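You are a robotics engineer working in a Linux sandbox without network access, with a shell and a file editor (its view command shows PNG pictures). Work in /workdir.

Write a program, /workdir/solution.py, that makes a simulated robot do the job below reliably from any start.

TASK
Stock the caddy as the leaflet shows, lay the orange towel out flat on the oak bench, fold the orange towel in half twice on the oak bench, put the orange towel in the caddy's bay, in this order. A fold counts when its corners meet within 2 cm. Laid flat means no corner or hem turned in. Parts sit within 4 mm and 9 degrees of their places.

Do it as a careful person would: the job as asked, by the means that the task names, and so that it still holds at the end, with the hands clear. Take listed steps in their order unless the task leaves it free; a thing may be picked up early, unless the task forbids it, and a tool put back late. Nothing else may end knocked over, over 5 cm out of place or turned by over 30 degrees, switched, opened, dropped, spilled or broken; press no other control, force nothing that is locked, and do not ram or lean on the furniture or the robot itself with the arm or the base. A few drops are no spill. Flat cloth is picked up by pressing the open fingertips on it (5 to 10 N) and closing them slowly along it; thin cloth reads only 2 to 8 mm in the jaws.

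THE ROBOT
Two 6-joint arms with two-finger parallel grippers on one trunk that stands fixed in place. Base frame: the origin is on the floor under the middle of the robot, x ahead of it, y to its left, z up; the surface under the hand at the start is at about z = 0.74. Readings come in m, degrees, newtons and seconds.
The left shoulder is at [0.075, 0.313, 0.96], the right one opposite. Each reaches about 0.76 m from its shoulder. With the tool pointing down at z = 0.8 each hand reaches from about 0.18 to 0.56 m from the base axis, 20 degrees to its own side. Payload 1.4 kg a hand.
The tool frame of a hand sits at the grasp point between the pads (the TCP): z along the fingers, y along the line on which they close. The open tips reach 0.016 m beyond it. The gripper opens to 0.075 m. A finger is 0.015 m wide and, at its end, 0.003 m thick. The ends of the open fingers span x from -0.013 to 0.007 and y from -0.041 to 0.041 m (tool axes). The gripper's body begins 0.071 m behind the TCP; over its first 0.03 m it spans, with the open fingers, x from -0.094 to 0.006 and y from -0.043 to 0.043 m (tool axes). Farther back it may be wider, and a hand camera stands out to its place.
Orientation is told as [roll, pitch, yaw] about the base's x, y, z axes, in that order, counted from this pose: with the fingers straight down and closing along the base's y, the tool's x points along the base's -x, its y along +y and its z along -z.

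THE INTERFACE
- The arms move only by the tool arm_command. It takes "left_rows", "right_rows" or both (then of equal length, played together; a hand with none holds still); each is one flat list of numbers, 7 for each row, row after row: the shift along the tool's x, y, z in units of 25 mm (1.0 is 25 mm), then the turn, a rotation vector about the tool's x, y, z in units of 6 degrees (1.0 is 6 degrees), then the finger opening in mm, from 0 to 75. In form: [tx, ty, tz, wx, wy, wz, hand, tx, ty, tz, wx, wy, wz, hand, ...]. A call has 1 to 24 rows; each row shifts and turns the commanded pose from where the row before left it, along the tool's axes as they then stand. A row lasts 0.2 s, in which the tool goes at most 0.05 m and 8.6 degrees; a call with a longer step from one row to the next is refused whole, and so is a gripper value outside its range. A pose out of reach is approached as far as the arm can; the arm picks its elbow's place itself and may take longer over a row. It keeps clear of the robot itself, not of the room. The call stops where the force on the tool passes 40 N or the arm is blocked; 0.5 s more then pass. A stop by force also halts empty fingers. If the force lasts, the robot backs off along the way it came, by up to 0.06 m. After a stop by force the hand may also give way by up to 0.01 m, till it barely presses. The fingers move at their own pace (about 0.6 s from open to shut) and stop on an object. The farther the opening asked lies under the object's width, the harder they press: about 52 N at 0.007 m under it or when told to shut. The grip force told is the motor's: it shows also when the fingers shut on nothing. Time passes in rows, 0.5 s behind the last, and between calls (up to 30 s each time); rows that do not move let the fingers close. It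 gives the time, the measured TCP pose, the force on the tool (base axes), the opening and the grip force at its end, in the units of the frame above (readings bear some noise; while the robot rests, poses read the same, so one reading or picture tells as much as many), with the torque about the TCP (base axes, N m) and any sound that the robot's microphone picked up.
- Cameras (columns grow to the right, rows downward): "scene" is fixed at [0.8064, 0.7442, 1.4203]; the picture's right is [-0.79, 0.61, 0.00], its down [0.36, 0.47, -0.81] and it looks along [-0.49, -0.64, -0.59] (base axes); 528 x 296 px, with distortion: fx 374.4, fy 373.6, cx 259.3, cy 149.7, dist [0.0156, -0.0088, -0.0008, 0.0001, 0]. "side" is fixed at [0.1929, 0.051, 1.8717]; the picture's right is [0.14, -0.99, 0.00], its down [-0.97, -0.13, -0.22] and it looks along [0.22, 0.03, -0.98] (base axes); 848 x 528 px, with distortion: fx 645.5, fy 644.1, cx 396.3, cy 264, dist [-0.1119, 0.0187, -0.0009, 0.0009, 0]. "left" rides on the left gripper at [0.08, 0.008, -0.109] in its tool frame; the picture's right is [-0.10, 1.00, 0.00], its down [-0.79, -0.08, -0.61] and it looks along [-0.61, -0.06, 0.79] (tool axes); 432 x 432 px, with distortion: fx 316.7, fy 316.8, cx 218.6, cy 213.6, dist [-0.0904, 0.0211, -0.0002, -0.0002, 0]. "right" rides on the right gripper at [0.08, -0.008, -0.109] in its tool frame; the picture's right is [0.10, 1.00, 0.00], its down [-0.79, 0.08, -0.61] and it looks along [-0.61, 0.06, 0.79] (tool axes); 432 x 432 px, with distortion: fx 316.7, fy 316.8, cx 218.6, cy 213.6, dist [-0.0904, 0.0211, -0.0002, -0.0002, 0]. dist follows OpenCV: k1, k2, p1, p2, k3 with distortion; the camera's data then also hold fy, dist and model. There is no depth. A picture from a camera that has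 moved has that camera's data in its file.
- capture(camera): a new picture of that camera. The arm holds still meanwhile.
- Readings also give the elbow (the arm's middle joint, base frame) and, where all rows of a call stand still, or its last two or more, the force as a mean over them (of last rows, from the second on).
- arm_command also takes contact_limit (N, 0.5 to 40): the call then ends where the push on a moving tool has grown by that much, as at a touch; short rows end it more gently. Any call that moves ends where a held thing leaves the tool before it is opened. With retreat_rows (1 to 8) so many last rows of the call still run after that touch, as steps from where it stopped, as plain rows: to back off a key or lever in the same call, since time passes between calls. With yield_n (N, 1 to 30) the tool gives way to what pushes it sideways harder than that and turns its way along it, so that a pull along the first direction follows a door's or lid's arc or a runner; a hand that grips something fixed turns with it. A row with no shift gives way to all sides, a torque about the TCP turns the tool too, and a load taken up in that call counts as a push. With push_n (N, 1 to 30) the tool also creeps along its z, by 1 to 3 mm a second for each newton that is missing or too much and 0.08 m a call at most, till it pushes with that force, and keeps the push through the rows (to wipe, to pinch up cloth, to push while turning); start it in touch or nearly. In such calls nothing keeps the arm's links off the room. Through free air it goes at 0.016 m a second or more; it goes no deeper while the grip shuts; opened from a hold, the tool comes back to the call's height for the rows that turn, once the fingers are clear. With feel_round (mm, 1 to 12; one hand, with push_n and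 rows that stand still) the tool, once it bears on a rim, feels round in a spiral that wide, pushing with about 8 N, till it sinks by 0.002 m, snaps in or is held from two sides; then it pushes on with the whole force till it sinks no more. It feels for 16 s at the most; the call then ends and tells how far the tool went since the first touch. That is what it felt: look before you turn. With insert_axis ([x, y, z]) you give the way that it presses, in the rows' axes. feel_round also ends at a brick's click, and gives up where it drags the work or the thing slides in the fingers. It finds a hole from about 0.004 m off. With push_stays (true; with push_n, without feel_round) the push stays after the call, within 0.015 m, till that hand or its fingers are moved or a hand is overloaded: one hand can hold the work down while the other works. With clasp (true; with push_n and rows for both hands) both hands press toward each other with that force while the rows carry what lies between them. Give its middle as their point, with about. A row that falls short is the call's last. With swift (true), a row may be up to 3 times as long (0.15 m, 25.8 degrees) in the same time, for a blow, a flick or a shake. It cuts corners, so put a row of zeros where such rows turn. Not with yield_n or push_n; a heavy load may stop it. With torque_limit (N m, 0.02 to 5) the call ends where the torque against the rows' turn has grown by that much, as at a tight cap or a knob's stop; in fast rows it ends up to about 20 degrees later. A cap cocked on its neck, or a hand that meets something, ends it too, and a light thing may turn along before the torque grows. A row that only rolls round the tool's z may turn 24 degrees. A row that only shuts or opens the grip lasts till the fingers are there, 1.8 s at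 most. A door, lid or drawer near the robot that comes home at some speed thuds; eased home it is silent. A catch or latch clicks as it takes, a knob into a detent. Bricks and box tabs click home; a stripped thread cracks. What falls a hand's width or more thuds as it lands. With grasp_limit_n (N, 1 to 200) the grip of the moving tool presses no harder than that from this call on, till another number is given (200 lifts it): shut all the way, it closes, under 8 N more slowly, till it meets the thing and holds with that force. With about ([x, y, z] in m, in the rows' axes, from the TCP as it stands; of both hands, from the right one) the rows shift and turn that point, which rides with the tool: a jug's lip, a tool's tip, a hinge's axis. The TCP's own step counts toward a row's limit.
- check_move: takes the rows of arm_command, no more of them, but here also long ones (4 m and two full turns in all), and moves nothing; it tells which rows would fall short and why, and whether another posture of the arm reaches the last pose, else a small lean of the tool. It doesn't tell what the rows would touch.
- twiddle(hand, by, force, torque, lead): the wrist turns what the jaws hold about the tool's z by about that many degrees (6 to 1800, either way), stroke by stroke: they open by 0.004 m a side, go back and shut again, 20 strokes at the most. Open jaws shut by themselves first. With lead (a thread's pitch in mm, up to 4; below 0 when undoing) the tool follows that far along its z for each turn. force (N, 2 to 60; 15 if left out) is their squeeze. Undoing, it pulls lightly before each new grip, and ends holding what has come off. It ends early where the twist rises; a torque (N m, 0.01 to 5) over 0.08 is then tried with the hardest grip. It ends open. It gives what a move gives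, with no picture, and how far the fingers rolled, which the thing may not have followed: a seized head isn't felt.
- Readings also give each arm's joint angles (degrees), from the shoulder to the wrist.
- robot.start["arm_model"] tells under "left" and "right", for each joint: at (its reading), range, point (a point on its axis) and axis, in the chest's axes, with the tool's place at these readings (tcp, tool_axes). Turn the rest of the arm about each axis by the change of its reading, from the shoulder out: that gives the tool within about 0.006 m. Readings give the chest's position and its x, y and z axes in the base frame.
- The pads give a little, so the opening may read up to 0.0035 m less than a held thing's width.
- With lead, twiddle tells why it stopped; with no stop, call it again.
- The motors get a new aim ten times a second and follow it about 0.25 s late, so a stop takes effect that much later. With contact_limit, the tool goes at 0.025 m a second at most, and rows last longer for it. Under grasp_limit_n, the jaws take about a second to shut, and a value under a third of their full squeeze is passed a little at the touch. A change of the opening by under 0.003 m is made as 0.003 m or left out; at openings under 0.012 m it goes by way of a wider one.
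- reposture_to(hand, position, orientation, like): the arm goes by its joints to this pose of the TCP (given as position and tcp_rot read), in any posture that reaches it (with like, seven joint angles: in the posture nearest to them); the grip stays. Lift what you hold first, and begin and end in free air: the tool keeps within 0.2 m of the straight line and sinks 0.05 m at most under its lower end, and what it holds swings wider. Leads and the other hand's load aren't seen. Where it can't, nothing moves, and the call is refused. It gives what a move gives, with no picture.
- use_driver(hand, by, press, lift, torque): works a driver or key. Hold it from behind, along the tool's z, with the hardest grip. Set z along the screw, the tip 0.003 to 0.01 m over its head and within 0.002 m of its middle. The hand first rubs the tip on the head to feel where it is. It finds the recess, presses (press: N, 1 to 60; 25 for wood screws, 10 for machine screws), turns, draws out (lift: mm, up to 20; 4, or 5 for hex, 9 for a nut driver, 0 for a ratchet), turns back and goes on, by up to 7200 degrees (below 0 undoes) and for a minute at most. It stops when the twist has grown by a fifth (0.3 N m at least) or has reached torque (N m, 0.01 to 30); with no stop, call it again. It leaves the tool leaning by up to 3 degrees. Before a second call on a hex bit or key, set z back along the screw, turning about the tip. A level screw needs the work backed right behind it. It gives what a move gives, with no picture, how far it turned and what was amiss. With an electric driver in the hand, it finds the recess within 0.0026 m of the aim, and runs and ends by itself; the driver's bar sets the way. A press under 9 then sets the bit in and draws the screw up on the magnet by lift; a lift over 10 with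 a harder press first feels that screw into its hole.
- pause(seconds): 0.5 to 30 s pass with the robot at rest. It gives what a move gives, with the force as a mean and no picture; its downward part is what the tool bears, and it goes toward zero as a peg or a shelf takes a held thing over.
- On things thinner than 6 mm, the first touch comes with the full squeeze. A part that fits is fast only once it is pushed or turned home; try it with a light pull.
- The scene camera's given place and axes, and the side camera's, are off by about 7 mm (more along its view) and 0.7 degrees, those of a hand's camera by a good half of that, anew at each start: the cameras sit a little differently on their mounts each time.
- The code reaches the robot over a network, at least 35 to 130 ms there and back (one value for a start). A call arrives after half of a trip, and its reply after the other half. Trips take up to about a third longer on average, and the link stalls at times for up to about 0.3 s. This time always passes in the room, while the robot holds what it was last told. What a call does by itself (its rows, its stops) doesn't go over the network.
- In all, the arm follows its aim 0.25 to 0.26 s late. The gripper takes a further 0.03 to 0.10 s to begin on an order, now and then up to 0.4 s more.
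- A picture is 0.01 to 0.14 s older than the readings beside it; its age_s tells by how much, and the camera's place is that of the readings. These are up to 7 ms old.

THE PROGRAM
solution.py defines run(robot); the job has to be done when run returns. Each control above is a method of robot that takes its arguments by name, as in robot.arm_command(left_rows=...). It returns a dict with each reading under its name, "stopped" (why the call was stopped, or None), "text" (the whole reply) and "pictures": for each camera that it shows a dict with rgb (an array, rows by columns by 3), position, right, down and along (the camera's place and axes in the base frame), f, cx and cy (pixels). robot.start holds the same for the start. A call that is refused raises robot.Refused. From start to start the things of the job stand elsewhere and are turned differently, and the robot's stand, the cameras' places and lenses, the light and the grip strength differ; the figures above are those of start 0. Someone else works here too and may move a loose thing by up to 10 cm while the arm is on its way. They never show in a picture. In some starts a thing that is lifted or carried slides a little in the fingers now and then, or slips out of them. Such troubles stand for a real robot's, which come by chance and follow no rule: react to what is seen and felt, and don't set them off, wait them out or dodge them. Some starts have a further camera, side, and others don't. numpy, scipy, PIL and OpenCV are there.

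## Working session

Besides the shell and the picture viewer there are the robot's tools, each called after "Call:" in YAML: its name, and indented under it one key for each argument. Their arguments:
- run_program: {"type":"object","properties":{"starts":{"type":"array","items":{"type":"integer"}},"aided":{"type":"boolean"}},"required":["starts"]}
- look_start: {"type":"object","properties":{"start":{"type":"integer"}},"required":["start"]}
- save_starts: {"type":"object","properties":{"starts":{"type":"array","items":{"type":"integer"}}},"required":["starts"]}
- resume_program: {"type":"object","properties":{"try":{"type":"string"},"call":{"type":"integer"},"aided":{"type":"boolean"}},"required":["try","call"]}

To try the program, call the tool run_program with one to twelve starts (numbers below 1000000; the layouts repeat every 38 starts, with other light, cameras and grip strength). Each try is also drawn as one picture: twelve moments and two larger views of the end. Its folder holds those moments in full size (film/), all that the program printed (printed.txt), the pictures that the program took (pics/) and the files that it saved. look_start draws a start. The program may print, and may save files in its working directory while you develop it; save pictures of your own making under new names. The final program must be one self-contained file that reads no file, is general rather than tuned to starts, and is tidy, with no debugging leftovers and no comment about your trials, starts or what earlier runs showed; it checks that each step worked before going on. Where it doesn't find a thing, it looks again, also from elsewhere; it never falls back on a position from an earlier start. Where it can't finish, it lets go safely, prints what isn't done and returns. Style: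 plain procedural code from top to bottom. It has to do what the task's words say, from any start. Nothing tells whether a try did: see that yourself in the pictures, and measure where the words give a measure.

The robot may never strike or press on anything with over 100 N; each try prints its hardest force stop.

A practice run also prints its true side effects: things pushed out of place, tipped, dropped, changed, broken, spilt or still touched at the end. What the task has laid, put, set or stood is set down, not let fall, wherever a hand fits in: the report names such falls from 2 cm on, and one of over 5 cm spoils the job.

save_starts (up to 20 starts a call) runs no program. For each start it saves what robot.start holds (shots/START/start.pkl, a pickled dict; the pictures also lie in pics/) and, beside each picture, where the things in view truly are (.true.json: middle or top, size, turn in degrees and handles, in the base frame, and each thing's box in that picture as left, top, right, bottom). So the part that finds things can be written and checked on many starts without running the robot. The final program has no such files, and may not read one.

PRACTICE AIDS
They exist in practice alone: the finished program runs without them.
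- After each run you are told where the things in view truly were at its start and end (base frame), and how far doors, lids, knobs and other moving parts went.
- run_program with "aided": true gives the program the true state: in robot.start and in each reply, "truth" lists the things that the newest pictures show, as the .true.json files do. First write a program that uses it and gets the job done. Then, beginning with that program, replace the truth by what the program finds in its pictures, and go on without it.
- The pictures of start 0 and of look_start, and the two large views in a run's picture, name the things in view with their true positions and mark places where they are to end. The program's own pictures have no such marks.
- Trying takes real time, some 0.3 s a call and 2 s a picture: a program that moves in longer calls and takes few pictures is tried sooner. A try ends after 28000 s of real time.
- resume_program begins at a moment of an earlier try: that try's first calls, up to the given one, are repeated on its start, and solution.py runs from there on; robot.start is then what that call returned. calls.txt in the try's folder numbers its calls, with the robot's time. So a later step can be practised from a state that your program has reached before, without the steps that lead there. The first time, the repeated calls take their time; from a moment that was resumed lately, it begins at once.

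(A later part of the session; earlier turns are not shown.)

```bash
cd /workdir && cat src/job.py && cat src/dev.py && cat corner.py && cat src/see.py
```

```text
# ---------------------------------------------------------------- the job

def see_caddy():
    """Finds the caddy anew."""
    park("left")
    for turn, tilt in ((0, 10), (45, 10)):
        view = look_at("right", np.mean([hole_of(name) for name in SUPPLIES], axis=0), turn, tilt, 0.3)
        seen = view and spot(view, "caddy")
        log('caddy', truth_of(seen) if seen else None)  #dev
        if seen:
            record(view, seen, 0.008)
            return True
    return look_for("caddy")


def see_layers(layers):
    return see_towel(BENCH_Z + layers * PLY / 1.5)


def fold_twice(cloth):
    """Folds the flat towel. Gives it as it is then seen, or None if a fold doesn't come right."""
    for fold, before, after, layers in ((fold_once, is_flat, is_strip, 1), (fold_again, is_strip, is_packet, 2)):
        for misses in range(4):
            cloth = see_layers(2 * layers if fold(cloth, misses) else layers)
            if not cloth or not before(cloth):
                break
        mark('fold%d' % layers)  #dev
        if not cloth or not after(cloth):
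            return None
    return cloth


def stow_towel(cloth):
    """Puts the folded towel into the bay. False if it doesn't then lie there folded."""
    for attempt in range(5):
        see_caddy()
        if not attempt and hem_options(cloth)[0][0][0] < 2:
            shove(cloth)
        elif stow(cloth):
            cloth = see_stowed()
            snap('end', ('scene',))  #dev
            if cloth and is_stowed(cloth):
                return True
        cloth = see_layers(4)
        if not cloth or not is_packet(cloth) or gap_to_box(state["things"]["caddy"], CADDY_HALF, CADDY_TOP, cloth["outline"]).min() < 0:
            break
    return False


def do_job(undone):
    """Does the steps in their order, and strikes each from the list when it is seen to be done."""
    if not survey():
        return
    log('survey', layout(), {n: truth_of(t) for n, t in state['things'].items() if n in PROFILES or n == 'caddy'}, state.get('front'))  #dev
    for name in SUPPLIES:
        state['busy'] = name  #dev
        if not (stock(name) or not any(holding(hand) for hand in OTHER) and stock(name)):
            return
        log('STOCK', name, True, true_miss(name))  #dev
        del undone[0]
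    mark('stocked')  #dev
    set_grip(OTHER, 0.075, grasp_limit_n=200)
    see_caddy()
    middle, ahead = make_room()
    mark('room')  #dev
    return experiment(middle, ahead)  #dev
    for attempt in range(4):
        undone[:] = TOWEL_STEPS
        cloth = lay_flat(middle, ahead)
        mark('laid')  #dev
        if not cloth:
            break
        del undone[0]
        cloth = fold_twice(cloth)
        if cloth:
            del undone[0]
            if stow_towel(cloth):
                del undone[0]
                break
        log('ROUND', undone)  #dev
    log('ROUND', undone or None)  #dev
    if "tray home" in state and not (see_tray() and slide_tray(state["tray home"])):
        undone.append("slide the tray back")


def let_go_safely():
    """Sets down what the hands still hold, and takes them away."""
    for hand in OTHER:
        if holding(hand):
            put_aside(hand)
        if holding(hand):
            lower(hand, level_at(foot_now(hand)))
            let_go(hand, UP)
    pinching = [hand for hand in OTHER if not state["held"][hand] and state["grip"][hand] == 0]
    if pinching:
        put_down(pinching)
    for hand in OTHER:
        park(hand)


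TOWEL_STEPS = ["lay the towel flat", "fold the towel twice", "put the towel in the bay"]


def run(robot):
    undone = ["stock the %s supply" % name for name in SUPPLIES] + TOWEL_STEPS
    begin(robot)
    for part in (lambda: do_job(undone), let_go_safely):
        try:
            part()
        except Exception as error:
            log(traceback.format_exc())  #dev
            if isinstance(error, TimeoutError): return  #dev
            print("stopped:", repr(error))
    print("not done: " + ", ".join(undone) if undone else "done")


import pickle, time, traceback
LOG = []
NM = dict(blue='blue screen spray', red='red air blower', white='white swab tube', yellow='yellow key brush', green='green gel tub', purple='purple lube bottle', pink='pink keycap puller', caddy='grey cleaning caddy', towel='orange towel', tray='beige supplies tray')
TRUTH = {}
np.set_printoptions(suppress=True, legacy='1.25', linewidth=300)
def log(*a):
    with open('log.txt', 'a') as f: print('%d' % state.get('reply', {}).get('time', 0), '#%d' % len(LOG), *a, file=f)
def extra():
    return ' | '.join(l[:260] for l in state['reply']['text'].split('\n') if not l.startswith(('left_', 'right_', 'time', 'chest', 'left joint', 'right joint', 'stopped')) and l.strip() and 'truth' not in l[:20])
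def keep(view, reply):
    for t in reply.get('truth') or []:
        o = TRUTH.get(t['name'])
        if o and 'centre' in t and 'centre' in o and np.linalg.norm(np.subtract(t['centre'], o['centre'])) > 0.008 and t['name'] != NM.get(state.get('busy')):
            log('MOVED', t['name'], o['centre'], t['centre'], t.get('tilt'))
        TRUTH[t['name']] = t
    LOG.append(dict({k: view[k] for k in ('K', 'dist', 't', 'R', 'hand', 'joints', 'opening', 'tool')}, png=cv2.imencode('.png', view['rgb'])[1], truth=reply.get('truth'),
                    held=state['held'][view['hand']], things={n: {k: v for k, v in t.items()} for n, t in state['things'].items()}, unknowns=dict(state['unknowns'])))
def truth_of(t):
    T = TRUTH.get(NM[t['name']])
    o = 'm%.2f n%d ' % (t['match'], len(t['edges'][0])) if 'match' in t else ''
    if not T: return o + str(np.round(t['at'], 3))
    c = t['at'] + (t['axes'][:, 2] * HEIGHTS[t['name']] / 2 if t['name'] in HEIGHTS else -0.014 * UP)
    return o + 'err' + str(np.round((c - T['centre']) * 1000, 1)) + ' tilt %s' % T.get('tilt')
def true_miss(name):
    T, C = TRUTH.get(NM[name]), TRUTH.get(NM['caddy'])
    if not T or not C: return ''
    h = np.array(C['centre']) + rot(UP * np.radians(C['yaw'])) @ [RINGS[name][0], RINGS[name][1], 0.014 + HEIGHTS[name] / 2]
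    return 'miss' + str(np.round((T['centre'] - h) * 1000, 1)) + ' tilt %s' % T.get('tilt')
def save():
    pickle.dump(dict(log=LOG, snaps=SNAPS, cloths=CLOTHS, state={k: v for k, v in state.items() if k not in ('robot', 'reply')}), open('log.pkl', 'wb'))
def mark(name):
    state['reply'] = state['robot'].arm_command(left_rows=STILL + [state['grip']['left']])
    log('MARK', name, state['reply']['time'])
    pickle.dump({k: v for k, v in state.items() if k not in ('robot',)} | dict(reply={k: v for k, v in state['reply'].items() if k != 'pictures'}), open(name + '.pkl', 'wb'))
LAYOUTS = {0: [0.407, -0.29], 1: [0.46, -0.345], 2: [0.507, -0.415], 3: [0.332, -0.326], 4: [0.535, -0.339], 5: [0.473, -0.293], 6: [0.451, -0.374], 7: [0.446, -0.377], 8: [0.414, -0.446], 9: [0.554, -0.425], 10: [0.499, -0.39], 11: [0.321, -0.293], 12: [0.472, -0.315], 13: [0.524, -0.368], 14: [0.444, -0.334], 15: [0.419, -0.312], 16: [0.461, -0.405], 17: [0.462, -0.335], 18: [0.511, -0.36], 19: [0.46, -0.437], 20: [0.478, -0.295], 21: [0.419, -0.318], 22: [0.439, -0.261], 23: [0.428, -0.438], 24: [0.416, -0.301], 25: [0.391, -0.383], 26: [0.465, -0.442], 27: [0.451, -0.306], 28: [0.369, -0.373], 29: [0.449, -0.355], 30: [0.365, -0.455], 31: [0.466, -0.382], 32: [0.475, -0.305], 33: [0.497, -0.355], 34: [0.469, -0.28], 35: [0.455, -0.198], 36: [0.455, -0.452], 37: [0.543, -0.425]}
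def layout():
    c = state['things']['caddy']['at'][:2]
    return min(LAYOUTS, key=lambda i: np.linalg.norm(c - LAYOUTS[i]))
def snap(tag, cams=('side', 'scene')):
    if tag == 'seen' and state['reply']['time'] > CAP: raise TimeoutError('cap')
    for c in cams:
        r = state['robot'].capture(camera=c)
        for t in r.get('truth') or []: TRUTH[t['name']] = t
        SNAPS.append((tag, c, cv2.imencode('.png', r['pictures'][c]['rgb'])[1]))
    T = TRUTH.get(NM['towel'])
    if T: log('TOWEL', tag, (np.array(T['own_corners']) * 1000).round().astype(int).tolist(), T['lies_open'], T['top_z'], {k: v for k, v in T.items() if k not in ('name', 'centre', 'corners', 'own_corners', 'lies_open', 'top_z', 'box')} or '')
SNAPS = []; CLOTHS = []; CAP = 1750; VAR = dict(near=0.078, lean=0, bench=None, side='crease')
def late(by): return state['reply']['time'] > CAP - by
def close_looks(cloth, strip=False):
    box = box_of(cloth)
    for hand in ('left', 'right') if strip else ('right',):
        park(OTHER[hand]); state['grip'][hand] = 75.0
        corner = box[np.argmin(box @ [1, -SIDES[hand], 0])]
        for turn, tilt in ((0, -22), (0, 20)) if strip else ((0, -22), (-45, 22), (0, 30), (45, 22)):
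            if look_at(hand, corner + 0.012 * unit(box.mean(0) - corner), turn, tilt, 0.21): log('CLOSE', hand, int(strip), turn, tilt, box[:, :2].round(4).tolist())
def straddle(cloth, d):
    box = box_of(cloth); corner = box[np.argmin(box @ [1, 1, 0])]; inward = unit(box.mean(0) - corner)
    merit, hold = hold_options('right', [(0, np.array([*(corner + d * inward)[:2], BENCH_Z]), bearing(inward), 0)], 12, LOW_TILTS, 0.075)[0]
    log('straddle', merit, hold.round(3), (-inward).round(2))
    if not pinch({'right': hold}, 0.075, 7, np.zeros(3), 0.003): return
    snap('3pinched', ('scene',)); look('right')
    way = [station({'right': shifted(hold, a * inward + h * UP)}, (0,)) for a, h in ((0.015, 0.03), (0.06, 0.1), (0.12, 0.17), (0.17, 0.24))]
    carry(way, -1); snap('3up', ('scene',)); look('right')
    carry([station({'right': shifted(hold, a * inward + h * UP)}, (0,)) for a, h in ((0.19, 0.22), (0.185, 0.18), (0.125, 0.12), (0.06, 0.06), (0.015, 0.02), (0, 0.004))], -1, 0.01)
    snap('3down', ('scene',)); look('right')
    release({'right': np.zeros(3)}, 0.075)
def true_spread():
    C = np.array(TRUTH[NM['towel']]['own_corners'])[:, :2]
    return np.linalg.norm(C[:, None] - C, axis=2).max()
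def set_variant(v):
    VAR.update(side='spine' if v == 'D' else 'crease'); PINCHES[4]['scoop'] = 0 if v == 'B' else 32
def experiment(middle, ahead):
    order = list(('ABCADB', 'BADCAB', 'CABABD', 'ADCBAC')[layout() % 4] * 5)
    while True:
        cloth = lay_flat(middle, ahead); mark('laid')
        for misses in range(4):
            cloth = see_layers(2 if fold_once(cloth, misses) else 1)
            if not is_flat(cloth): break
        close_looks(cloth, True); mark('fold1')
        for again in range(2):
            if not is_strip(cloth): break
            for misses in range(4):
                cloth = see_layers(4 if fold_again(cloth, misses) else 2)
                if not is_strip(cloth): break
            is_packet(cloth); mark('fold2')
            if cloth['area'] > 0.33 * SIDE ** 2: break
            close_looks(cloth)
            for k in range(3):
                if true_spread() > 0.045 or cloth['area'] > 0.33 * SIDE ** 2: break
                v = order.pop(0); set_variant('A' if late(170) else v)
                if hem_options(cloth)[0][0][0] < 1 and cloth['middle'][1] < 0.02:
                    log('TEST shove'); shove(cloth); cloth = see_layers(4)
                if late(170):
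                    log('TEST real A'); see_caddy(); stow(cloth); cloth = see_stowed(); snap('end', ('scene',)); is_stowed(cloth); close_looks(cloth); return
                log('TEST bench', v); VAR['bench'] = np.array([*box_of(cloth).mean(0)[:2], BENCH_Z]); park('left')
                straddle(cloth, 0.022) if v == 'C' else stow(cloth)
                VAR['bench'] = None
                cloth = see_layers(4); is_packet(cloth)
                if k != 1: close_looks(cloth)
            for misses in range(3):
                if cloth['area'] > 0.33 * SIDE ** 2: break
                cloth = see_layers(2 if unfold(cloth, misses) else 4)
        if 0.4 < cloth['area'] / SIDE ** 2 < 0.6: open_strip(cloth, middle, ahead)
job = run
def run(robot):
    t0 = time.time()
    try:
        job(robot)
    except Exception:
        log(traceback.format_exc()); print('CRASH')
    log('END real', round(time.time() - t0), 'cpu', round(time.process_time()))
    save()
def loose_corners(view, corner, ways, z):
    """Where the view shows the top layer's corner, and the outermost corners of the layers, near this corner of the towel; the ways lead outward from it."""
    span, reach = np.arange(-0.075, 0.03, 0.0005), np.arange(6, 50, 3)
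    points = np.array([*corner[:2], z]) + span[:, None, None] * ways[0] + span[None, :, None] * ways[1]
    pixels = project(view, points)
    orange = sample(colour_mask(view, "orange"), pixels) * (sample(view["clear"], pixels) > 0.99)
    shade = cv2.GaussianBlur(sample(np.log(view["colour"][..., :2].sum(-1) + 20), pixels), (0, 0), SIG)
    inside = ndimage.binary_opening(orange > 0.5, iterations=2)
    rim = ndimage.binary_dilation(inside, iterations=1) & ~ndimage.binary_erosion(inside, iterations=3, border_value=1)
    lines = []
    for turned in (lambda a: a, np.transpose):
        drop = turned(shade)
        drop = ndimage.maximum_filter1d(np.roll(drop, 2, 0) - np.roll(drop, -2, 0), 3, axis=0)
        drop = np.where(turned(rim), CAPV, np.clip(drop, -CAPV, CAPV) * turned(inside))
        lines.append(turned(np.max([np.mean([np.roll(drop, (round(slope * k), k), (0, 1)) for k in reach], axis=0) for slope in np.arange(-0.42, 0.43, 0.06)], axis=0)))
    score = np.minimum(*lines) * inside
    score[:60], score[:, :60] = 0, 0
    cells = np.argwhere((score > THR) & (score == ndimage.maximum_filter(score, 7)))
    if not len(cells):
        return None
    top = points[tuple(cells[np.argmin(cells.sum(1))])]
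    own = points[60:, 60:][inside[60:, 60:]]
    DBG.update(shade=shade, score=score, inside=inside, points=points)
    return top, np.array([own[np.argmax(own @ (ways[0] * math.cos(a) + ways[1] * math.sin(a)))] for a in np.radians([25, 45, 65])])
SIG=1.2; CAPV=0.1; THR=0.05; DBG={}


# ---------------------------------------------------------------- colours
# Pictures are balanced so that oak has one standard tint. Ranges: hue (OpenCV), saturation, value.

OAK_TINT = np.array([1.0, 0.79, 0.56])
COLOURS = {"blue": (100, 121, 90, 255, 35, 255), "red": (178.5, 7, 135, 255, 35, 255),
           "yellow": (17, 33, 170, 255, 60, 255), "green": (40, 85, 90, 255, 30, 255),
           "purple": (123, 152, 75, 255, 30, 255), "pink": (156, 178.5, 85, 255, 55, 255),
           "teal": (50, 104, 14, 88, 55, 255), "white": (0, 180, 0, 54, 125, 255),
           "black": (0, 180, 0, 255, 0, 66), "oak": (12, 19, 95, 150, 90, 255),
           "beige": (13, 23, 58, 93, 70, 255), "paper": (0, 180, 0, 57, 100, 255)}


def oak_gains(pictures):
    """Channel gains that give the oak in these pictures the standard tint."""
    pixels = np.concatenate([p[:int(0.4 * len(p)):3, ::3].reshape(-1, 3) for p in pictures])
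    hue, saturation, value = cv2.cvtColor(pixels[None], cv2.COLOR_RGB2HSV)[0].T
    oak = pixels[(hue >= 11) & (hue <= 22) & (saturation > 80) & (saturation < 165) & (value > 100) & (value < 250)].astype(float)
    if len(oak) < 200:
        return np.ones(3)
    return OAK_TINT / np.median(oak / oak[:, :1], axis=0)


def balance(view, gains):
    view["colour"] = cv2.GaussianBlur(view["rgb"].astype(np.float32), (0, 0), 0.6) * gains.astype(np.float32)
    view["hsv"] = cv2.cvtColor(view["colour"] / 255.0, cv2.COLOR_RGB2HSV) * np.float32([0.5, 255, 255])
    view["masks"] = {}


def towel_colour(view):
    """Where the picture shows the towel's orange, also with its sheen or overexposed."""
    red, green, blue = np.moveaxis(view["colour"] + 1, -1, 0)
    warm, deep = np.log(red / green), np.log(green / blue)
    least = np.where((view["rgb"][..., 0] > 232) & (deep > 0.47), 0.24, np.clip(0.17 + 0.45 * deep, 0.31, 0.47))
    return ((warm > least) & (warm < 0.5 + 0.6 * deep) & (warm < 1.05) & (deep > 0.16) & (red > 40)).astype(np.float32)


def colour_mask(view, colour):
    if colour == "orange" and colour not in view["masks"]:
        view["masks"][colour] = towel_colour(view)
    if colour not in view["masks"]:
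        h0, h1, s0, s1, v0, v1 = COLOURS[colour]
        hue, saturation, value = np.moveaxis(view["hsv"], -1, 0)
        tinted = (hue >= h0) & (hue <= h1) if h0 < h1 else (hue >= h0) | (hue <= h1)
        mask = tinted & (saturation >= s0) & (saturation <= s1) & (value >= v0) & (np.minimum(value, 255) <= v1)
        view["masks"][colour] = mask.astype(np.float32)
    return view["masks"][colour]


# ---------------------------------------------------------------- shapes of the things
# Each supply is a turned shape: rows of height, radius (mm) and the colour of the band that ends there.

PROFILES = {
```

```bash
cd /workdir && cat src/stock.py && cat src/kin.py | sed -n 1,96p
```

```text
# ---------------------------------------------------------------- stocking the caddy

# Heights above its foot at which each supply may be gripped, the best first.
GRIP_HEIGHTS = {"yellow": (0.058, 0.066, 0.073), "white": (0.066, 0.076, 0.084), "red": (0.056, 0.064), "blue": (0.072, 0.082),
                "pink": (0.048, 0.056), "purple": (0.044, 0.054), "green": (0.044, 0.052, 0.058)}
GRIP_WIDTHS = {"yellow": 0.024, "white": 0.032, "red": 0.05, "blue": 0.036, "pink": 0.021, "purple": 0.027, "green": 0.052}
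SOFT_GRIP = 25
TILTS = (-20, -10, 0, 10, 20, 30, 40, 50, 56, 61)


def standing(name, foot):
    return {"name": name, "at": np.array(foot, float), "axes": np.eye(3)}


def in_tool(thing, pose):
    return dict(thing, at=(thing["at"] - pose[0]) @ pose[1], axes=pose[1].T @ thing["axes"])


def in_room(held, pose):
    return dict(held, at=pose[0] + pose[1] @ held["at"], axes=pose[1] @ held["axes"])


def open_for(name, spare):
    return min(0.075, 2 * max(r for _, r in ENVELOPES[name]) + spare)


def best_approach(hand, name, foot, tilt, height, spare, strain=0):
    """The best way for the hand to come to, or leave, the supply standing at foot: merit, pose, and the way back."""
    best, opening = (-1e9, None, None), open_for(name, spare)
    for turn in sorted(range(-105, 106, 15), key=abs):
        yaw = bearing(foot - ARM_BASE[hand]) + turn
        pose = foot + UP * height, tool_axes(yaw, tilt)
        reach = within_reach(hand, pose) + strain
        if reach < 0 or 12 + 4 - 0.03 * abs(turn) < best[0]:
            continue
        gap = clearance(hand, pose, opening, None, (name,))
        for back in (unit(UP - pose[1][:, 2]), UP, -pose[1][:, 2]):
            if 1000 * min(gap, 0.012) + 4 - 0.03 * abs(turn) <= best[0]:
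                break
            way_gap = min(clearance(hand, (pose[0] + d * back, pose[1]), opening, None, (name,)) for d in (0.025, 0.05, 0.08))
            way_reach = min(reach, *(within_reach(hand, (pose[0] + way, pose[1])) + strain for way in (0.08 * back, 0.035 * UP)))
            merit = 1000 * min(gap, way_gap, 0.012) + 0.5 * min(way_reach, 8) - 0.03 * abs(turn)
            if way_reach >= 0 and merit > best[0]:
                best = merit, pose, back
    return best


def plan_grip(hand, name, source, target, strain=0):
    """The tilt and height of grip that suit both ends of a carry: merit, and the approaches at both ends."""
    best = -1e9, None, None
    for tilt in TILTS:
        for rank, height in enumerate(GRIP_HEIGHTS[name]):
            body = gripper_balls(round(1000 * GRIP_WIDTHS[name]))[1]
            own_gap = (gap_to_supply(standing(name, np.zeros(3)), UP * height + body[:, :3] @ tool_axes(0, tilt).T) - body[:, 3]).min()
            eye = UP * height + tool_axes(0, tilt) @ state["mount"][hand][0]
            foot_out_of_sight = tilt - math.degrees(math.atan2(-eye[0] - GRIP_WIDTHS[name] / 2, eye[2] + 0.01)) + 10
            cost = 1.0 * rank + 0.04 * abs(tilt - 15) + 500 * max(0.0, 0.008 - own_gap) + 0.3 * max(0.0, foot_out_of_sight) * (hand == "right")
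            if own_gap < 0.002 or 16 - cost < best[0]:
                continue
            there = best_approach(hand, name, target, tilt, height, 0.012, strain)
            here = best_approach(hand, name, source, tilt, height, 0.02, strain) if there[0] - cost > best[0] else there
            if min(here[0], there[0]) - cost > best[0]:
                best = min(here[0], there[0]) - cost, here[1:], there[1:]
                log_plan = (tilt, height, round(here[0], 1), round(there[0], 1), round(own_gap, 4))  #dev
    log('plan', hand, name, round(best[0], 1), log_plan if best[1] else None)  #dev
    return best


def handover_spots(name):
    """Free places on the bench that both hands reach, the best first."""
    points = MAP_POINTS[::5, ::5].reshape(-1, 3)
    room = np.minimum(gaps(points + 0.005 * UP, ("bench", name)), 2 * (points[:, 0] - state["front"]))
    left, right = (np.linalg.norm((points - ARM_BASE[hand])[:, :2], axis=1) for hand in OTHER)
    merit = np.minimum(room, 0.09) - 0.6 * np.maximum(left - 0.45, 0) - 0.6 * np.maximum(right - 0.42, 0) - np.maximum(0.3 - right, 0) - np.maximum(0.3 - points[:, 0], 0)
    spots = []
    for k in np.argsort(-np.where(room > 0.035, merit, -9))[:200]:
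        if room[k] > 0.035 and all(np.linalg.norm(points[k] - other) > 0.07 for other in spots):
            spots.append(points[k])
    return spots[:5]


def see_held(hand, view):
    """Measures how the supply sits in the fingers, where it may have slid down; False if it isn't seen there."""
    held, (p, R) = state["held"][hand], view["tool"]
    expected, best = in_room(held, view["tool"]), None
    log('carried', held["name"], truth_of(expected), 'tool', np.round(np.degrees(rotvec(expected['axes']))[:2]), round(width_now(hand) * 1000, 1))  #dev
    pivot = cross(R[:, 1], expected["at"] - p)
    ways = np.array([[*(0.0007 * R[:, 0]), 0, 0, 0], [*(0.0007 * R[:, 2]), 0, 0, 0], [*(0.0007 * R[:, 1]), 0, 0, 0],
                     [*(0.008 * pivot), *(0.008 * R[:, 1])], [0, 0, 0, *(0.008 * unit(cross(R[:, 1], expected["axes"][:, 2])))]])
    others = list(state["things"].values())
    for drop in np.arange(0, 0.025, 0.004):
        seen = fit_thing(view, dict(expected, at=expected["at"] - drop * expected["axes"][:, 2]), np.vstack([ways, [*(-0.002 * (drop > 0) * UP), 0, 0, 0]]), others, (5, 3, 2.5))
        merit = seen["match"] - 0.15 * (drop > 0) if seen else 0.0
        if merit > (best[0] if best else 0.3):
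            best = merit, seen
    log('held', hand, held["name"], None if best is None else (round(best[1]["match"], 2), np.round((best[1]["at"] - expected["at"]) * 1000, 1)), truth_of(best[1]) if best else '')  #dev
    if best:
        state["held"][hand] = in_tool(dict(held, at=best[1]["at"], axes=best[1]["axes"]), view["tool"])
    return bool(best)


def holding(hand):
    return state["held"][hand] is not None and width_now(hand) > 0.4 * GRIP_WIDTHS[state["held"][hand]["name"]]


def look_closely(hand, name, R):
    """Looks at a supply from the side that the axes R come from. Gives it as seen, or forgets it."""
    known = state["things"][name]
    middle = known["at"] + 0.6 * HEIGHTS[name] * UP
    turn = wrap(bearing(R[:, 1]) - 90 - bearing(middle - ARM_BASE[hand]))
    for way in ((turn, min(20.0, math.degrees(math.asin(-R[2, 0]))), 0.24), (turn / 2, 5, 0.33), (-50 if turn > 0 else 50, 5, 0.3)):
        view = look_at(hand, middle, *way)
        seen = view and spot(view, name)
        log('pick', name, truth_of(seen) if seen else None)  #dev
        if seen:
            record(view, seen, 0.012)
            update(view)
            return seen
    del state["things"][name]
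    return None


def pick(hand, name, approach):
    """Takes the supply up; False if it wasn't where it had been, or wasn't caught."""
    (p, R), back = approach
    was = state["things"][name]["at"]
    state["grip"][hand] = 1000 * open_for(name, 0.02)
    seen = look_closely(hand, name, R)
    if not seen or np.linalg.norm((seen["at"] - was)[:2]) > 0.012:
        return False
    goal = seen["at"] + p - was, R
    if clearance(hand, goal, open_for(name, 0.02), None, (name,)) < 0:
        return False
    travel(hand, (goal[0] + 0.08 * back, R))
    view = look(hand)
    again = spot(view, name)
    if again and np.linalg.norm((again["at"] - seen["at"])[:2]) > 0.012:
        record(view, again)
        return False
    log('again', name, truth_of(again) if again else None)  #dev
    if again and again["whole"] > 0.6 * seen["whole"]:
        seen, goal = again, (again["at"] + p - was, R)
    slide(hand, goal, 0.016)
    settle(hand, goal[0], 0.0025)
    pose = tool_now(hand)
    set_grip([hand], 0.0, grasp_limit_n=SOFT_GRIP if name == "red" else 200)
    held = in_tool(standing(name, seen["at"]), pose)
    held["at"][1] = 0.0
    if name == "red":
        held["shown to"] = 0.027
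    state["held"][hand] = held
    log('gripped', name, width_now(hand))  #dev
    del state["things"][name]
    if holding(hand):
        slide(hand, (tool_now(hand)[0] + 0.03 * UP, R), 0.01)
        if holding(hand):
            see_held(hand, look(hand))
            return True
    state["held"][hand], state["things"][name] = None, standing(name, seen["at"])
    set_grip([hand], open_for(name, 0.02))
    slide(hand, (goal[0] + 0.08 * back, R))
    return False


def carrying_pose(hand, foot, R):
    """The pose near the axes R at which the held supply stands upright with its foot there."""
    held = state["held"][hand]
    axis = R @ held["axes"][:, 2]
    R = rot(unit(cross(axis, UP)) * math.acos(min(1.0, axis[2]))) @ R
    return foot - R @ held["at"], R


def foot_now(hand):
    return in_room(state["held"][hand], tool_now(hand))["at"]


def let_go(hand, back):
    """Opens the fingers round the supply and draws the hand back."""
    thing = in_room(state["held"][hand], tool_now(hand))
    set_grip([hand], min(0.075, width_now(hand) + 0.006))
    set_grip([hand], open_for(thing["name"], 0.012))
    state["held"][hand] = None
    state["things"][thing["name"]] = upright(thing)
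    p, R = tool_now(hand)
    command({hand: straight(hand, (p, R), (p + 0.02 * back, R), 0.007) + straight(hand, (p + 0.02 * back, R), (p + 0.08 * back, R), 0.02)})


def lower(hand, level):
    """Lowers the held supply in small steps till it rests, near that level; False if it meets nothing."""
    owed = 0.0
    while holding(hand) and foot_now(hand)[2] > level - 0.012:
        step = 0.0025 if foot_now(hand)[2] < level + 0.01 else 0.004
        owed = max(0.0, 0.9 * owed + step + nudge(hand, step)[2])
        if owed > (0.0035 if foot_now(hand)[2] < level + 0.009 else 0.009):
            if abs(foot_now(hand)[2] - level) < 0.009:
                state["touches"][hand].append((joints_now(hand), state["held"][hand]["at"], level))
            return holding(hand)
    return False


def set_down(hand, foot, approach):
    """Stands the held supply on the bench."""
    (_, R), back = approach
    name = state["held"][hand]["name"]
    travel(hand, carrying_pose(hand, foot + 0.03 * UP, R))
    if not holding(hand):
        return False
    see_held(hand, look(hand))
    slide(hand, carrying_pose(hand, foot + 0.011 * UP, R), 0.005)
    lower(hand, foot[2])
    if not holding(hand):
        return False
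    log('down', name, np.round((foot_now(hand) - foot) * 1000, 1))  #dev
    let_go(hand, back)
    calibrate(2)
    view = look(hand)
    seen = spot(view, name)
    log('stood', name, truth_of(seen) if seen else None)  #dev
    if seen:
        record(view, seen, 0.0)
    else:
        del state["things"][name]
    return bool(seen)


def steer_in(hand, hole):
    """Steers the held supply's foot down into the hole in small steps; False if it comes to rest on the rim."""
    owed = 0.0
    for count in range(24):
        off = hole - foot_now(hand)
        if off[2] > 0.006 or owed > 0.0045 or not holding(hand):
            break
        aside = np.clip(off * [1, 1, 0], -0.003, 0.003) * (off[2] < 0.001 and owed < 0.003)
        step = 0.0005 if -0.0055 < off[2] < -0.002 and np.linalg.norm(aside) > 0.0009 and count < 12 else 0.0028
        went = nudge(hand, step, aside)
        owed = max(0.0, 0.9 * owed + step + went[2]) * (off[2] > -0.006)
    log('in', np.round((foot_now(hand) - hole) * 1000, 1), count)  #dev
    return holding(hand) and foot_now(hand)[2] < hole[2] - 0.005


def feel_in(hand, hole):
    """Feels round on the rim with the held supply till it sinks into the hole."""
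    play({hand: [STILL + [state["grip"][hand]]]}, push_n=4, feel_round=6, insert_axis=[float(x) for x in -state["aim"][hand][1][2]])
    log('feel', np.round((foot_now(hand) - hole) * 1000, 1), state['reply'][hand + '_contact_force'], state['reply']['stopped'], extra())  #dev
    state["aim"][hand] = read_pose(hand) if state["reply"]["stopped"] else pose_for(hand, bearing_down(hand, state["held"][hand]["at"], 4))
    press(hand, state["held"][hand]["at"], 0.5)
    return holding(hand) and foot_now(hand)[2] < hole[2] - 0.005


def sight_hole(hand, on_rim):
    """Looks at the held supply and its ring; gives where the ring is, or None. A supply that rests on the rim has a known height."""
    view, name = look(hand), state["held"][hand]["name"]
    if not on_rim:
        see_held(hand, view)
    carried = state["things"][name] = in_room(state["held"][hand], view["tool"])
    caddy = spot(view, "caddy")
    del state["things"][name]
    log('hover', name, truth_of(caddy) if caddy else None)  #dev
    if not caddy:
        return None
    record(view, caddy, 0.008)
    hole = hole_of(name, caddy)
    rise = hole[2] - carried["at"][2]
    if on_rim and abs(rise) < 0.005:
        sight = carried["at"] - view["t"]
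        state["held"][hand] = in_tool(dict(carried, at=carried["at"] + sight * rise / min(sight[2], -0.1)), view["tool"])
        log('rim', name, round(rise * 1000, 1), np.round((foot_now(hand) - hole) * 1000, 1), true_miss(name))  #dev
    return hole


def insert(hand, approach):
    """Stands the held supply in its ring."""
    (_, R), back = approach
    name = state["held"][hand]["name"]
    planned = hole_of(name)
    travel(hand, carrying_pose(hand, planned + 0.024 * UP, R))
    hole = sight_hole(hand, False) if holding(hand) else None
    if hole is None and holding(hand):
        view = look_at(hand, planned, 0, 15, 0.33)
        caddy = view and spot(view, "caddy")
        if caddy:
            record(view, caddy, 0.008)
        elif not look_for("caddy"):
            return False
        hole = hole_of(name)
        if np.linalg.norm(hole - planned) < 0.012:
            travel(hand, carrying_pose(hand, hole + 0.024 * UP, R))
    if not holding(hand) or np.linalg.norm(hole - planned) > 0.012:
        return False
    for _ in range(4):
        slide(hand, carrying_pose(hand, hole + 0.012 * UP, R), 0.004)
        if steer_in(hand, hole) or not holding(hand):
            break
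        seen = sight_hole(hand, True)
        hole = hole if seen is None else seen
        if np.linalg.norm((foot_now(hand) - hole)[:2]) < 0.005 and feel_in(hand, hole):
            break
        slide(hand, carrying_pose(hand, hole + 0.022 * UP, R), 0.008)
        seen = sight_hole(hand, False)
        hole = hole if seen is None else seen
    else:
        return False
    lower(hand, CADDY_FLOOR)
    log('floor', name, np.round((foot_now(hand) - hole) * 1000, 1))  #dev
    if not holding(hand):
        return False
    let_go(hand, back)
    state["stocked"].append(name)
    calibrate(2)
    place_stocked()
    return is_stocked(hand, name)


def is_stocked(hand, name):
    """Checks that the supply stands in its ring."""
    for turn in (None, 0, 50):
        view = look(hand) if turn is None else look_at(hand, hole_of(name) + 0.02 * UP, turn, 10, 0.27)
        seen = view and spot(view, name, 0.3, False)
        log('left in', name, true_miss(name), seen and (round(seen['match'], 2), round(seen['whole'], 2), np.round((seen["at"] - hole_of(name)) * 1000, 1)))  #dev
        if seen and np.linalg.norm((seen["at"] - hole_of(name))[:2]) < 0.006:
            return True
    state["stocked"].remove(name)
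    del state["things"][name]
    return False


def look_for(name):
    """Looks for the caddy or a standing supply over the bench."""
    for outlooks in (OUTLOOKS, MORE_OUTLOOKS):
        for hand in OTHER:
            park(OTHER[hand])
            side = np.sign(ARM_BASE[hand][1])
            for x, y, z, yaw, tilt in outlooks:
                travel(hand, (np.array([x, side * y, z]), tool_axes(side * yaw, tilt)))
                view = look(hand)
                seen = spot(view, name, 0.5)
                if seen:
                    log('found', name, truth_of(seen))  #dev
                    record(view, seen)
                    return True
    return False


def approach_holding(hand, foot):
    """The best way to bring the supply to foot, gripped as it is."""
    held = state["held"][hand]
    tilt = math.degrees(math.asin(np.clip(-held["axes"][0, 2], -1, 1)))
    return max((best_approach(hand, held["name"], foot, tilt, -held["at"] @ held["axes"][:, 2], 0.012, strain) for strain in (0, 3)), key=lambda way: way[0])


def put_aside(hand):
    """Stands the held supply on a free place of the bench."""
    name = state["held"][hand]["name"]
    ways = [(approach_holding(hand, place), place) for place in handover_spots(name)]
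    (merit, *approach), place = max(ways, key=lambda way: way[0][0], default=((-1e9,), None))
    return merit > 0 and set_down(hand, place, approach)


def plan_handover(name, at, hole):
    """A place on the bench to which the left hand can bring the supply and from which the right can stock it."""
    best = -3, None, None, None
    for strain in (0, 3, 6):
        for place in handover_spots(name):
            merit, here, there = plan_grip("left", name, at, place, strain)
            if merit > max(0, best[0] + strain / 2):
                merit = min(merit, plan_grip("right", name, place, hole, strain)[0])
            if merit > max(0, best[0] + strain / 2):
                best = merit - strain / 2, place, here, there
            if best[0] > 4:
                return best[1:]
    return best[1:]


def stock(name):
    """Brings one supply into its ring, by way of the bench where the right hand doesn't reach it well."""
    handed_over = False
    for _ in range(8):
        if name not in state["things"] and not look_for(name):
            return False
        at, hole = state["things"][name]["at"], hole_of(name) - 0.022 * UP
        must, merit = handed_over or at[1] < -0.2, -1e9
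        for strain in (0, 4) if must else (0,) * int(np.linalg.norm((at - ARM_BASE["right"])[:2]) < 0.53):
            if merit < 4:
                merit, here, there = plan_grip("right", name, at, hole, strain)
        if merit > (0 if must else 4):
            park("left")
            if pick("right", name, here):
                for _ in range(3):
                    if insert("right", there):
                        return True
                    if not holding("right"):
                        break
                    merit, *there = approach_holding("right", hole_of(name) - 0.022 * UP)
                    if merit < 2:
                        break
        else:
            park("right")
            place, here, there = plan_handover(name, at, hole)
            if place is None:
                return False
            handed_over = pick("left", name, here) and set_down("left", place, there)
        for hand in OTHER:
            if holding(hand):
                log('ASIDE', name, hand)  #dev
                put_aside(hand)
            if holding(hand):
                return False
            if state["held"][hand]:
                log('LOST', name, hand, state['reply']['text'][:300])  #dev
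                state["held"][hand] = None
                set_grip([hand], 0.075)
    return False
import functools
import math
import numpy as np
import cv2
from scipy.spatial.transform import Rotation
from scipy import ndimage

# ---------------------------------------------------------------- geometry of the robot

BENCH_Z = 0.74
UP = np.array([0.0, 0.0, 1.0])
TOOL_DOWN = np.diag([-1.0, 1.0, -1.0])
ARM_BASE = {"left": np.array([0.06, 0.3, 0.96]), "right": np.array([0.06, -0.3, 0.96])}
OTHER = {"left": "right", "right": "left"}
SHOULDER_OUT, UPPER_ARM, FOREARM, FOREARM_BEND = 0.02, 0.264, 0.2523, 13.76
WRIST_LINK, WRIST_TO_TCP = 0.0736, np.array([0.044, 0.0, 0.1667])
JOINT_LOW = np.array([-140.0, -80.0, 37.0, -86.0, 10.0, -113.0])
JOINT_HIGH = np.array([140.0, 110.0, 165.0, 86.0, 170.0, 113.0])


def unit(v):
    v = np.asarray(v, float)
    return v / (np.linalg.norm(v) + 1e-12)


def cross(a, b):
    return np.array([a[1] * b[2] - a[2] * b[1], a[2] * b[0] - a[0] * b[2], a[0] * b[1] - a[1] * b[0]])


def rot(vector):
    return cv2.Rodrigues(np.asarray(vector, float))[0]


def rotvec(matrix):
    return Rotation.from_matrix(matrix).as_rotvec()


def wrap(degrees):
    return (degrees + 180.0) % 360.0 - 180.0


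def heading(degrees):
    return np.array([math.cos(math.radians(degrees)), math.sin(math.radians(degrees)), 0.0])


def bearing(v):
    return math.degrees(math.atan2(v[1], v[0]))


def tool_axes(yaw, tilt=0.0, lean=0.0):
    """Fingers down, swung forward by tilt and to the left by lean, the whole turned by yaw."""
    return rot([0, 0, math.radians(yaw)]) @ rot([0, -math.radians(tilt), 0]) @ rot([math.radians(lean), 0, 0]) @ TOOL_DOWN


def joints_for(hand, p, R):
    """Joint angles (degrees) that put the TCP at p, R; the elbow is straight where the arm is too short."""
    wrist = p - R @ WRIST_TO_TCP - ARM_BASE[hand]
    swing = bearing(wrist)
    out, side = heading(swing), heading(swing + 90)
    z = R[:, 2]
    pitch = math.degrees(math.atan2(z @ out, z[2])) % 360.0
    link = math.sin(math.radians(pitch)) * out + math.cos(math.radians(pitch)) * UP
    hinge = cross(link, side)
    roll = math.degrees(math.atan2(R[:, 1] @ hinge, -R[:, 0] @ hinge))
    end = wrist - WRIST_LINK * link - SHOULDER_OUT * out
    d = math.hypot(end @ out, end[2])
    bend = math.acos(min(1.0, max(-1.0, (d * d - UPPER_ARM ** 2 - FOREARM ** 2) / (2 * UPPER_ARM * FOREARM))))
    shoulder = math.degrees(math.atan2(end @ out, end[2])
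                            - math.atan2(FOREARM * math.sin(bend), UPPER_ARM + FOREARM * math.cos(bend)))
    elbow = math.degrees(bend) + FOREARM_BEND
    return np.array([swing, shoulder, elbow, wrap(pitch - shoulder - elbow),
                     90.0 + math.degrees(math.asin(np.clip(z @ side, -1, 1))), roll])


def joint_margin(q):
    """Degrees that the tightest joint has left; below zero the pose is out of reach."""
    return float(min((q - JOINT_LOW).min(), (JOINT_HIGH - q).min()))


def pose_for(hand, q):
    """TCP position and axes at these joint angles."""
    out, side = heading(q[0]), heading(q[0] + 90)

    def direction(angle):
        return math.sin(math.radians(angle)) * out + math.cos(math.radians(angle)) * UP

    link = direction(q[1] + q[2] + q[3])
    wrist = (ARM_BASE[hand] + SHOULDER_OUT * out + UPPER_ARM * direction(q[1])
             + FOREARM * direction(q[1] + q[2] - FOREARM_BEND) + WRIST_LINK * link)
    hinge = cross(link, side)
    z = math.cos(math.radians(q[4] - 90)) * link + math.sin(math.radians(q[4] - 90)) * side
    across = cross(hinge, z)
    c, s = math.cos(math.radians(q[5])), math.sin(math.radians(q[5]))
    x, y = -c * hinge + s * across, s * hinge + c * across
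    R = np.column_stack([x, y, z])
    return wrist + R @ WRIST_TO_TCP, R
```

```bash
cd /workdir && ls; ls tries | tail -30; cat t70.py; cat lib2.py | head -50
```

```text
D.pkl
__pycache__
ba.py
corner.py
dv.py
exp.py
exp_collect.py
exp_rep.py
exp_t1.py
exp_t2.py
exp_t3.py
exp_t4.py
leaf.pkl
lib.py
lib2.py
mk.sh
mkres.sh
mont.py
pics
prof.py
runs
sh.sh
shots
solution.py
src
src_033
src_034
src_035
src_038
st.sh
start0
sw.sh
t1.py
t10.py
t11.py
t12.py
t13.py
t14.py
t15.py
t16.py
t17.py
t18.py
t19.py
t2.py
t20.py
t21.py
t22.py
t23.py
t24.py
t25.py
t26.py
t27.py
t28.py
t29.py
t3.py
t30.py
t31.py
t32.py
t33.py
t34.py
t35.py
t36.py
t37.py
t38.py
t39.py
t4.py
t40.py
t41.py
t42.py
t43.py
t44.py
t45.py
t46.py
t47.py
t48.py
t49.py
t5.py
t50.py
t51.py
t52.py
t53.py
t54.py
t55.py
t56.py
t57.py
t58.py
t59.py
t6.py
t60.py
t61.py
t62.py
t63.py
t64.py
t65.py
t66.py
t67.py
t68.py
t69.py
t7.py
t70.py
t71.py
t8.py
t9.py
towel_v1.py
towel_v2.py
towel_v3.py
towel_v4.py
tt.py
v
from lib2 import *
import sys,re,json,glob,pickle
exec(open('corner.py').read())
if not os.path.exists('/tmp/cl.pkl'):
    S=[]
    for f in sorted(glob.glob('runs/038_start*/log.txt')):
        s=f.split('/')[1]; log_=load(s)
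        for l in open(f):
            w=l.split()
            if len(w)>4 and w[2]=='CLOSE' and w[6]=='-22':
                e=log_[int(w[1][1:])-1]; v=vw(e); T=tr(e,'towel'); C=np.array(T['own_corners']); box=np.pad(np.array(json.loads(l[l.index('[['):])),((0,0),(0,1)))
                if w[4]=='1': C=C[np.argsort(C[:,1]*SIDES[w[3]])[2:]]
                S.append((s[-3:]+w[3][0]+w[4],{k:x for k,x in v.items() if k not in('png','truth','things')},C,box,w[3],int(w[4])))
    pickle.dump(S,open('/tmp/cl.pkl','wb'))
S=pickle.load(open('/tmp/cl.pkl','rb'))
for a in sys.argv[1:]: exec(a)
ims=[]
for name,v,C,box,hand,strip in S:
    k=np.argmin(box@[1,-SIDES[hand],0]); ways=[unit(box[k]-box[k-1]),unit(box[k]-box[(k+1)%4])]
    z=BENCH_Z+(0.011 if strip else 0.023)
    r=loose_corners(v,box[k],ways,z)
    if r is None: print(name,'none'); continue
    top,outer=r; P=np.vstack([top,outer])[:,:2]; est=np.linalg.norm(P[:,None]-P,axis=2).max(); D=np.linalg.norm(C[:,None,:2]-C[:,:2],axis=2).max()
    sh=DBG['shade']; im=np.clip((sh-np.median(sh[DBG['inside']]))*300+150,0,255).astype(np.uint8); im=np.dstack([im]*3)
    im[~DBG['inside']]//=3
    def px(p): return (int((p-DBG['points'][0,0])@np.linalg.pinv(np.array(ways))[:,1]/0.0005),int((p-DBG['points'][0,0])@np.linalg.pinv(np.array(ways))[:,0]/0.0005))
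    for c in C:
        p=v['t']+(c-v['t'])*(z-v['t'][2])/(c[2]-v['t'][2]); cv2.circle(im,px(p),2,(0,255,0),-1)
    cv2.circle(im,px(top),5,(255,0,0),1)
    for o in outer: cv2.circle(im,px(o),4,(255,255,0),1)
    cv2.putText(im,'%s est%d true%d'%(name,est*1000,D*1000),(2,12),0,0.45,(255,0,255),1); ims.append(im)
grid(ims,8,'a')
import pickle
src=''.join(open(f).read() for f in ('src/kin.py','src/cam.py','src/see.py','prof.py','src/see2.py','src/cal.py','src/bench.py','src/move.py','src/survey.py','src/stock.py'))
import os
if os.path.exists('src/towel.py'): src+=open('src/towel.py').read()
open('/tmp/all.py','w').write(src)
exec(compile(src,'/tmp/all.py','exec'))
from dv import *
NM=dict(blue='blue screen spray',red='red air blower',white='white swab tube',yellow='yellow key brush',green='green gel tub',purple='purple lube bottle',pink='pink keycap puller',caddy='grey cleaning caddy',towel='orange towel',tray='beige supplies tray')
np.set_printoptions(suppress=True,linewidth=200,legacy='1.25')
def log(*a): pass
def truth_of(t): return ''
def load(run):
    D=L(run); state.clear(); state.update(D['state']); return D['log']
def vw(e):
    v=dict(e,rgb=pic(e)); balance(v,state['gains'][e['hand']]); state['unknowns']=dict(e['unknowns']); state['things']=dict(e['things']); place_view(v); return v
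def tr(e,n): return next((t for t in e['truth'] or [] if t['name']==NM[n]),None)
def draw(v,things,z=2):
    im=cv2.resize(np.clip(v['colour']*(0.6+0.4*v['clear'][...,None]),0,255).astype(np.uint8),None,fx=z,fy=z,interpolation=cv2.INTER_CUBIC)
    for t in things:
        own=(ring_edges() if t['name']=='caddy' else supply_edges(t,v['t']))[0]
        for o,c in ((own,(255,0,255)),(t.get('edges',[own[:0]])[0],(0,255,0))):
            for q in project(v,t['at']+o@t['axes'].T): cv2.circle(im,(int((q[0]+.5)*z*4-2),int((q[1]+.5)*z*4-2)),3,c,-1,cv2.LINE_AA,2)
    return imls: cannot access 'tries': No such file or directory
```

```bash
cd /workdir && grep -h -A40 " unfold \[" runs/038_start*/log.txt | grep -E "unfold \[|pressed|closed|THICK|FAILED|TOWEL upinched" | cut -c1-230 | head -60; cat t68.py; cat t56.py
```

```text
1636 #194 unfold [(5.9, 'left', array([ 0.347, -0.004,  0.749,  0.844, 12.   ,  8.185])), (2.4, 'right', array([ 0.347, -0.004,  0.749,  0.844, 12.   ,  8.185]))]
1662 #194 pressed left [ 0.7 -0.4 -0.2  0.3  0.1  0.4] [-0.2, 0.3, 14.7] stops so far: 12
1667 #195 closed left [ 1.6 15.4  2.8  0.2  0.6 -2.1] [0.3, -2.3, 11.8] 0.0136 scoop 0 stops so far: 12
1668 #195 THICK
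1688 #199 unfold [(5.9, 'left', array([ 0.342,  0.004,  0.749,  4.123, 12.   ,  7.639])), (1.1, 'right', array([ 0.342,  0.004,  0.749,  4.123, 12.   ,  7.639]))]
1705 #199 pressed left [ 0.9 -0.1 -1.  -0.9  0.1  0.2] [0.3, -0.8, 13.6] stops so far: 12
1711 #200 closed left [ 2.2 18.7  4.9 -1.6  0.7 -2.1] [-1.6, -1.6, 12.9] 0.0127 scoop 0 stops so far: 12
1712 #200 TOWEL upinched [[319, -16, 755], [333, -19, 749], [328, -19, 765], [297, 18, 808]] 0.22 0.808 
1742 #204 unfold [(-0.4, 'left', array([ 0.349,  0.124,  0.749,  8.213, 12.   ,  7.162])), (-93.0, 'right', array([ 0.349,  0.124,  0.749,  8.213, 12.   ,  7.162]))]
1757 #204 pressed left [ 0.2  1.7 -3.2  0.1  0.1  0.5] [-0.3, -1.1, 14.4] stops so far: 12
1762 #205 closed left [-2.5 22.6  2.3 -0.5  0.7 -2.1] [-0.8, -2.5, 12.5] 0.0133 scoop 0 stops so far: 12
1764 #205 TOWEL upinched [[297, 104, 807], [272, 278, 758], [255, 294, 744], [256, 278, 743]] 0.29 0.807 
1333 #168 unfold [(5.9, 'left', array([ 0.318, -0.006,  0.749, -4.945, 12.   ,  8.185])), (-45.5, 'right', array([ 0.318, -0.006,  0.749, -4.945, 12.   ,  8.185]))]
1353 #168 pressed left [ 3.1 -3.3 -3.9 -0.1  0.4 -0.4] [-0.2, -1.2, 13.5] 
1357 #169 closed left [ 6.2 12.1  1.8 -0.2  1.1 -2.7] [-0.8, -3.1, 12.4] 0.008 scoop 0 
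1358 #169 TOWEL upinched [[312, -14, 743], [302, 1, 778], [286, -3, 796], [262, 5, 779]] 0.23 0.796 
1622 #187 unfold [(5.4, 'left', array([  0.356,  -0.043,   0.749, -13.314,  24.   ,   8.185])), (-14.5, 'right', array([  0.356,  -0.043,   0.749, -13.314,  24.   ,   8.185]))]
1651 #187 pressed left [ 0.6  1.8 -0.1 -1.  -0.4  0.9] [-1.3, 0.1, 14.2] 
1656 #188 closed left [ 3.4 16.1  3.7 -1.9 -0.5 -1.7] [-2.4, -2.0, 10.4] 0.0087 scoop 0 
1657 #188 TOWEL upinched [[298, -57, 756], [315, -56, 749], [314, -68, 782], [295, -31, 800]] 0.22 0.8 
1688 #192 unfold [(-0.4, 'left', array([  0.371,   0.101,   0.749, -11.255,  12.   ,   7.639])), (-93.0, 'right', array([  0.371,   0.101,   0.749, -11.255,  12.   ,   7.639]))]
1707 #192 pressed left [-1.7 -0.6  0.4  0.5  0.5  1.5] [1.0, -1.8, 13.2] 
1712 #193 closed left [ 4.5 12.4 10.8  0.5  2.5 -1.6] [0.8, -1.9, 14.3] 0.0125 scoop 0 
1713 #193 THICK
1733 #197 unfold [(-0.4, 'left', array([ 0.374,  0.098,  0.749, -7.897, 12.   ,  7.162])), (-93.0, 'right', array([ 0.374,  0.098,  0.749, -7.897, 12.   ,  7.162]))]
1752 #197 pressed left [ 0.7  0.8 -0.3 -0.1  1.1 -0.2] [1.8, -3.0, 13.4] 
1756 #198 closed left [ 1.5 19.1  4.6 -0.7  1.3 -2.8] [-0.8, -3.3, 12.2] 0.0148 scoop 0 
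1758 #198 THICK
import sys,re,glob,json,numpy as np
np.set_printoptions(suppress=True,linewidth=200)
def nums(s): return np.array([float(x) for x in re.findall(r'-?\d+\.?\d*(?:e-?\d+)?',s)])
def C(l): return np.array(json.loads(re.search(r'\[\[.*?\]\]',l).group(0)))
for run in sys.argv[1:]:
  rows=[]
  for f in sorted(glob.glob('runs/%s_start*/log.txt'%run), key=lambda s:int(re.search(r'start(\d+)',s).group(1))):
    s=int(re.search(r'start(\d+)',f).group(1)); on=False
    for l in open(f):
        w=l.split()
        if len(w)<3 or not w[0].isdigit(): continue
        if w[2]=='fold2':
            c0=last; o=np.argsort(c0[:,1]); R,Lf=o[:2],o[2:]
            L1,L2=R[np.argsort(c0[R,2])]; L4,L3=Lf[np.argsort(c0[Lf,2])]; order=[L1,L2,L3,L4]
            way=(c0[R].mean(0)-c0[Lf].mean(0))*[1,1,0]; way/=np.linalg.norm(way); on=True; lat=np.array([-way[1],way[0],0]); st={}; M=np.array([way,lat]).T; wd=0
        elif w[2]=='closed' and on: wd=nums(' '.join(w[4:]))[9]*1000; hand=w[3][0]
        elif w[2]=='TOWEL':
            last=C(l)
            if on:
                st[w[3]]=(last[order]-c0[[L1,L2]].mean(0))@M
                if w[3]=='seen':
                    on=False
                    st.setdefault('over',st['seen']); st.setdefault('low',st.get('down',st['over']))
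                    if np.abs(st['seen'][2]-st['seen'][0]).max()<100:
                        lo=lambda k: st[k][:2].mean(0); e=st['seen']; D=np.linalg.norm(e[:,None]-e,axis=2).max()
                        r=np.concatenate([(c0[L2]-c0[L1])@M,(c0[L3]-c0[L4])@M,lo('over'),lo('low')-lo('over'),lo('seen')-lo('low'),e[1]-e[0],e[2]-e[3],e[2:].mean(0)-e[:2].mean(0),[D]])
                        rows.append(r); q=r.round().astype(int).tolist()
                        print('%s %3d %s w%4.1f R%-9s L%-10s | over%-10s low%-9s rel%-9s | 2-1%-9s 3-4%-10s place%-10s D%d z%s'%(run,s,hand,wd,*[str(q[i:i+2]) for i in range(0,16,2)],q[16],(last[order,2]-740).tolist()))
import sys,re,glob,json,numpy as np
run=sys.argv[1]
for f in sorted(glob.glob('runs/%s_start*/log.txt'%run), key=lambda s:int(re.search(r'start(\d+)',s).group(1))):
    s=int(re.search(r'start(\d+)',f).group(1)); out=[]; last=None; stage=0
    for l in open(f):
        w=l.split()
        if len(w)<3 or not w[0].isdigit(): continue
        if w[2]=='TOWEL':
            c=np.array(json.loads(re.search(r'\[\[.*?\]\]',l).group(0)))[:,:2]; rest=l.split(']]')[1].split()
            D=np.linalg.norm(c[:,None]-c[None],axis=2)
            if w[3]=='seen':
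                if stage==1: out.append('F1(%d,%d)'%tuple(sorted(D[np.triu_indices(4,1)])[:2]))
                elif stage==5: out.append('U(%d,%d)'%tuple(sorted(D[np.triu_indices(4,1)])[:2])+rest[0])
                elif stage==2: out.append('F2(%d)'%D.max())
                elif stage==3: out.append('S(%d)'%(D.max()))
                elif stage==4: out.append('Sh(%d)'%(D.max()))
                else: out.append(rest[0])
                stage=0
            if w[3]=='end': out.append('END(%d)'%D.max()); stage=0
        elif w[2]=='fold1': stage=1
        elif w[2]=='fold2': stage=2
        elif w[2]=='shove': stage=4
        elif w[2]=='unfold': stage=5
        elif w[2]=='open': out.append('OS')
        elif w[2] in('stow','straddle'): stage=3
        elif w[2]=='TEST' and w[3]!='shove': out.append('<%s %s>'%(w[3][0],w[4]))
        elif w[2]=='PINCH': out.append('x')
        elif w[2]=='THICK': out.append('th')
        elif w[2]=='IN': out.append('way')
        elif w[2]=='PUT': out.append('PD')
        elif w[2]=='draw': out.append('DO')
        elif w[2]=='MARK' and w[3] in('stocked','laid'): out.append('@'+w[0])
        elif w[2]=='ROUND': out.append('|%s|'%('OK' if 'None' in l else 'no'))
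    print(s,s%38,' '.join(out))
```

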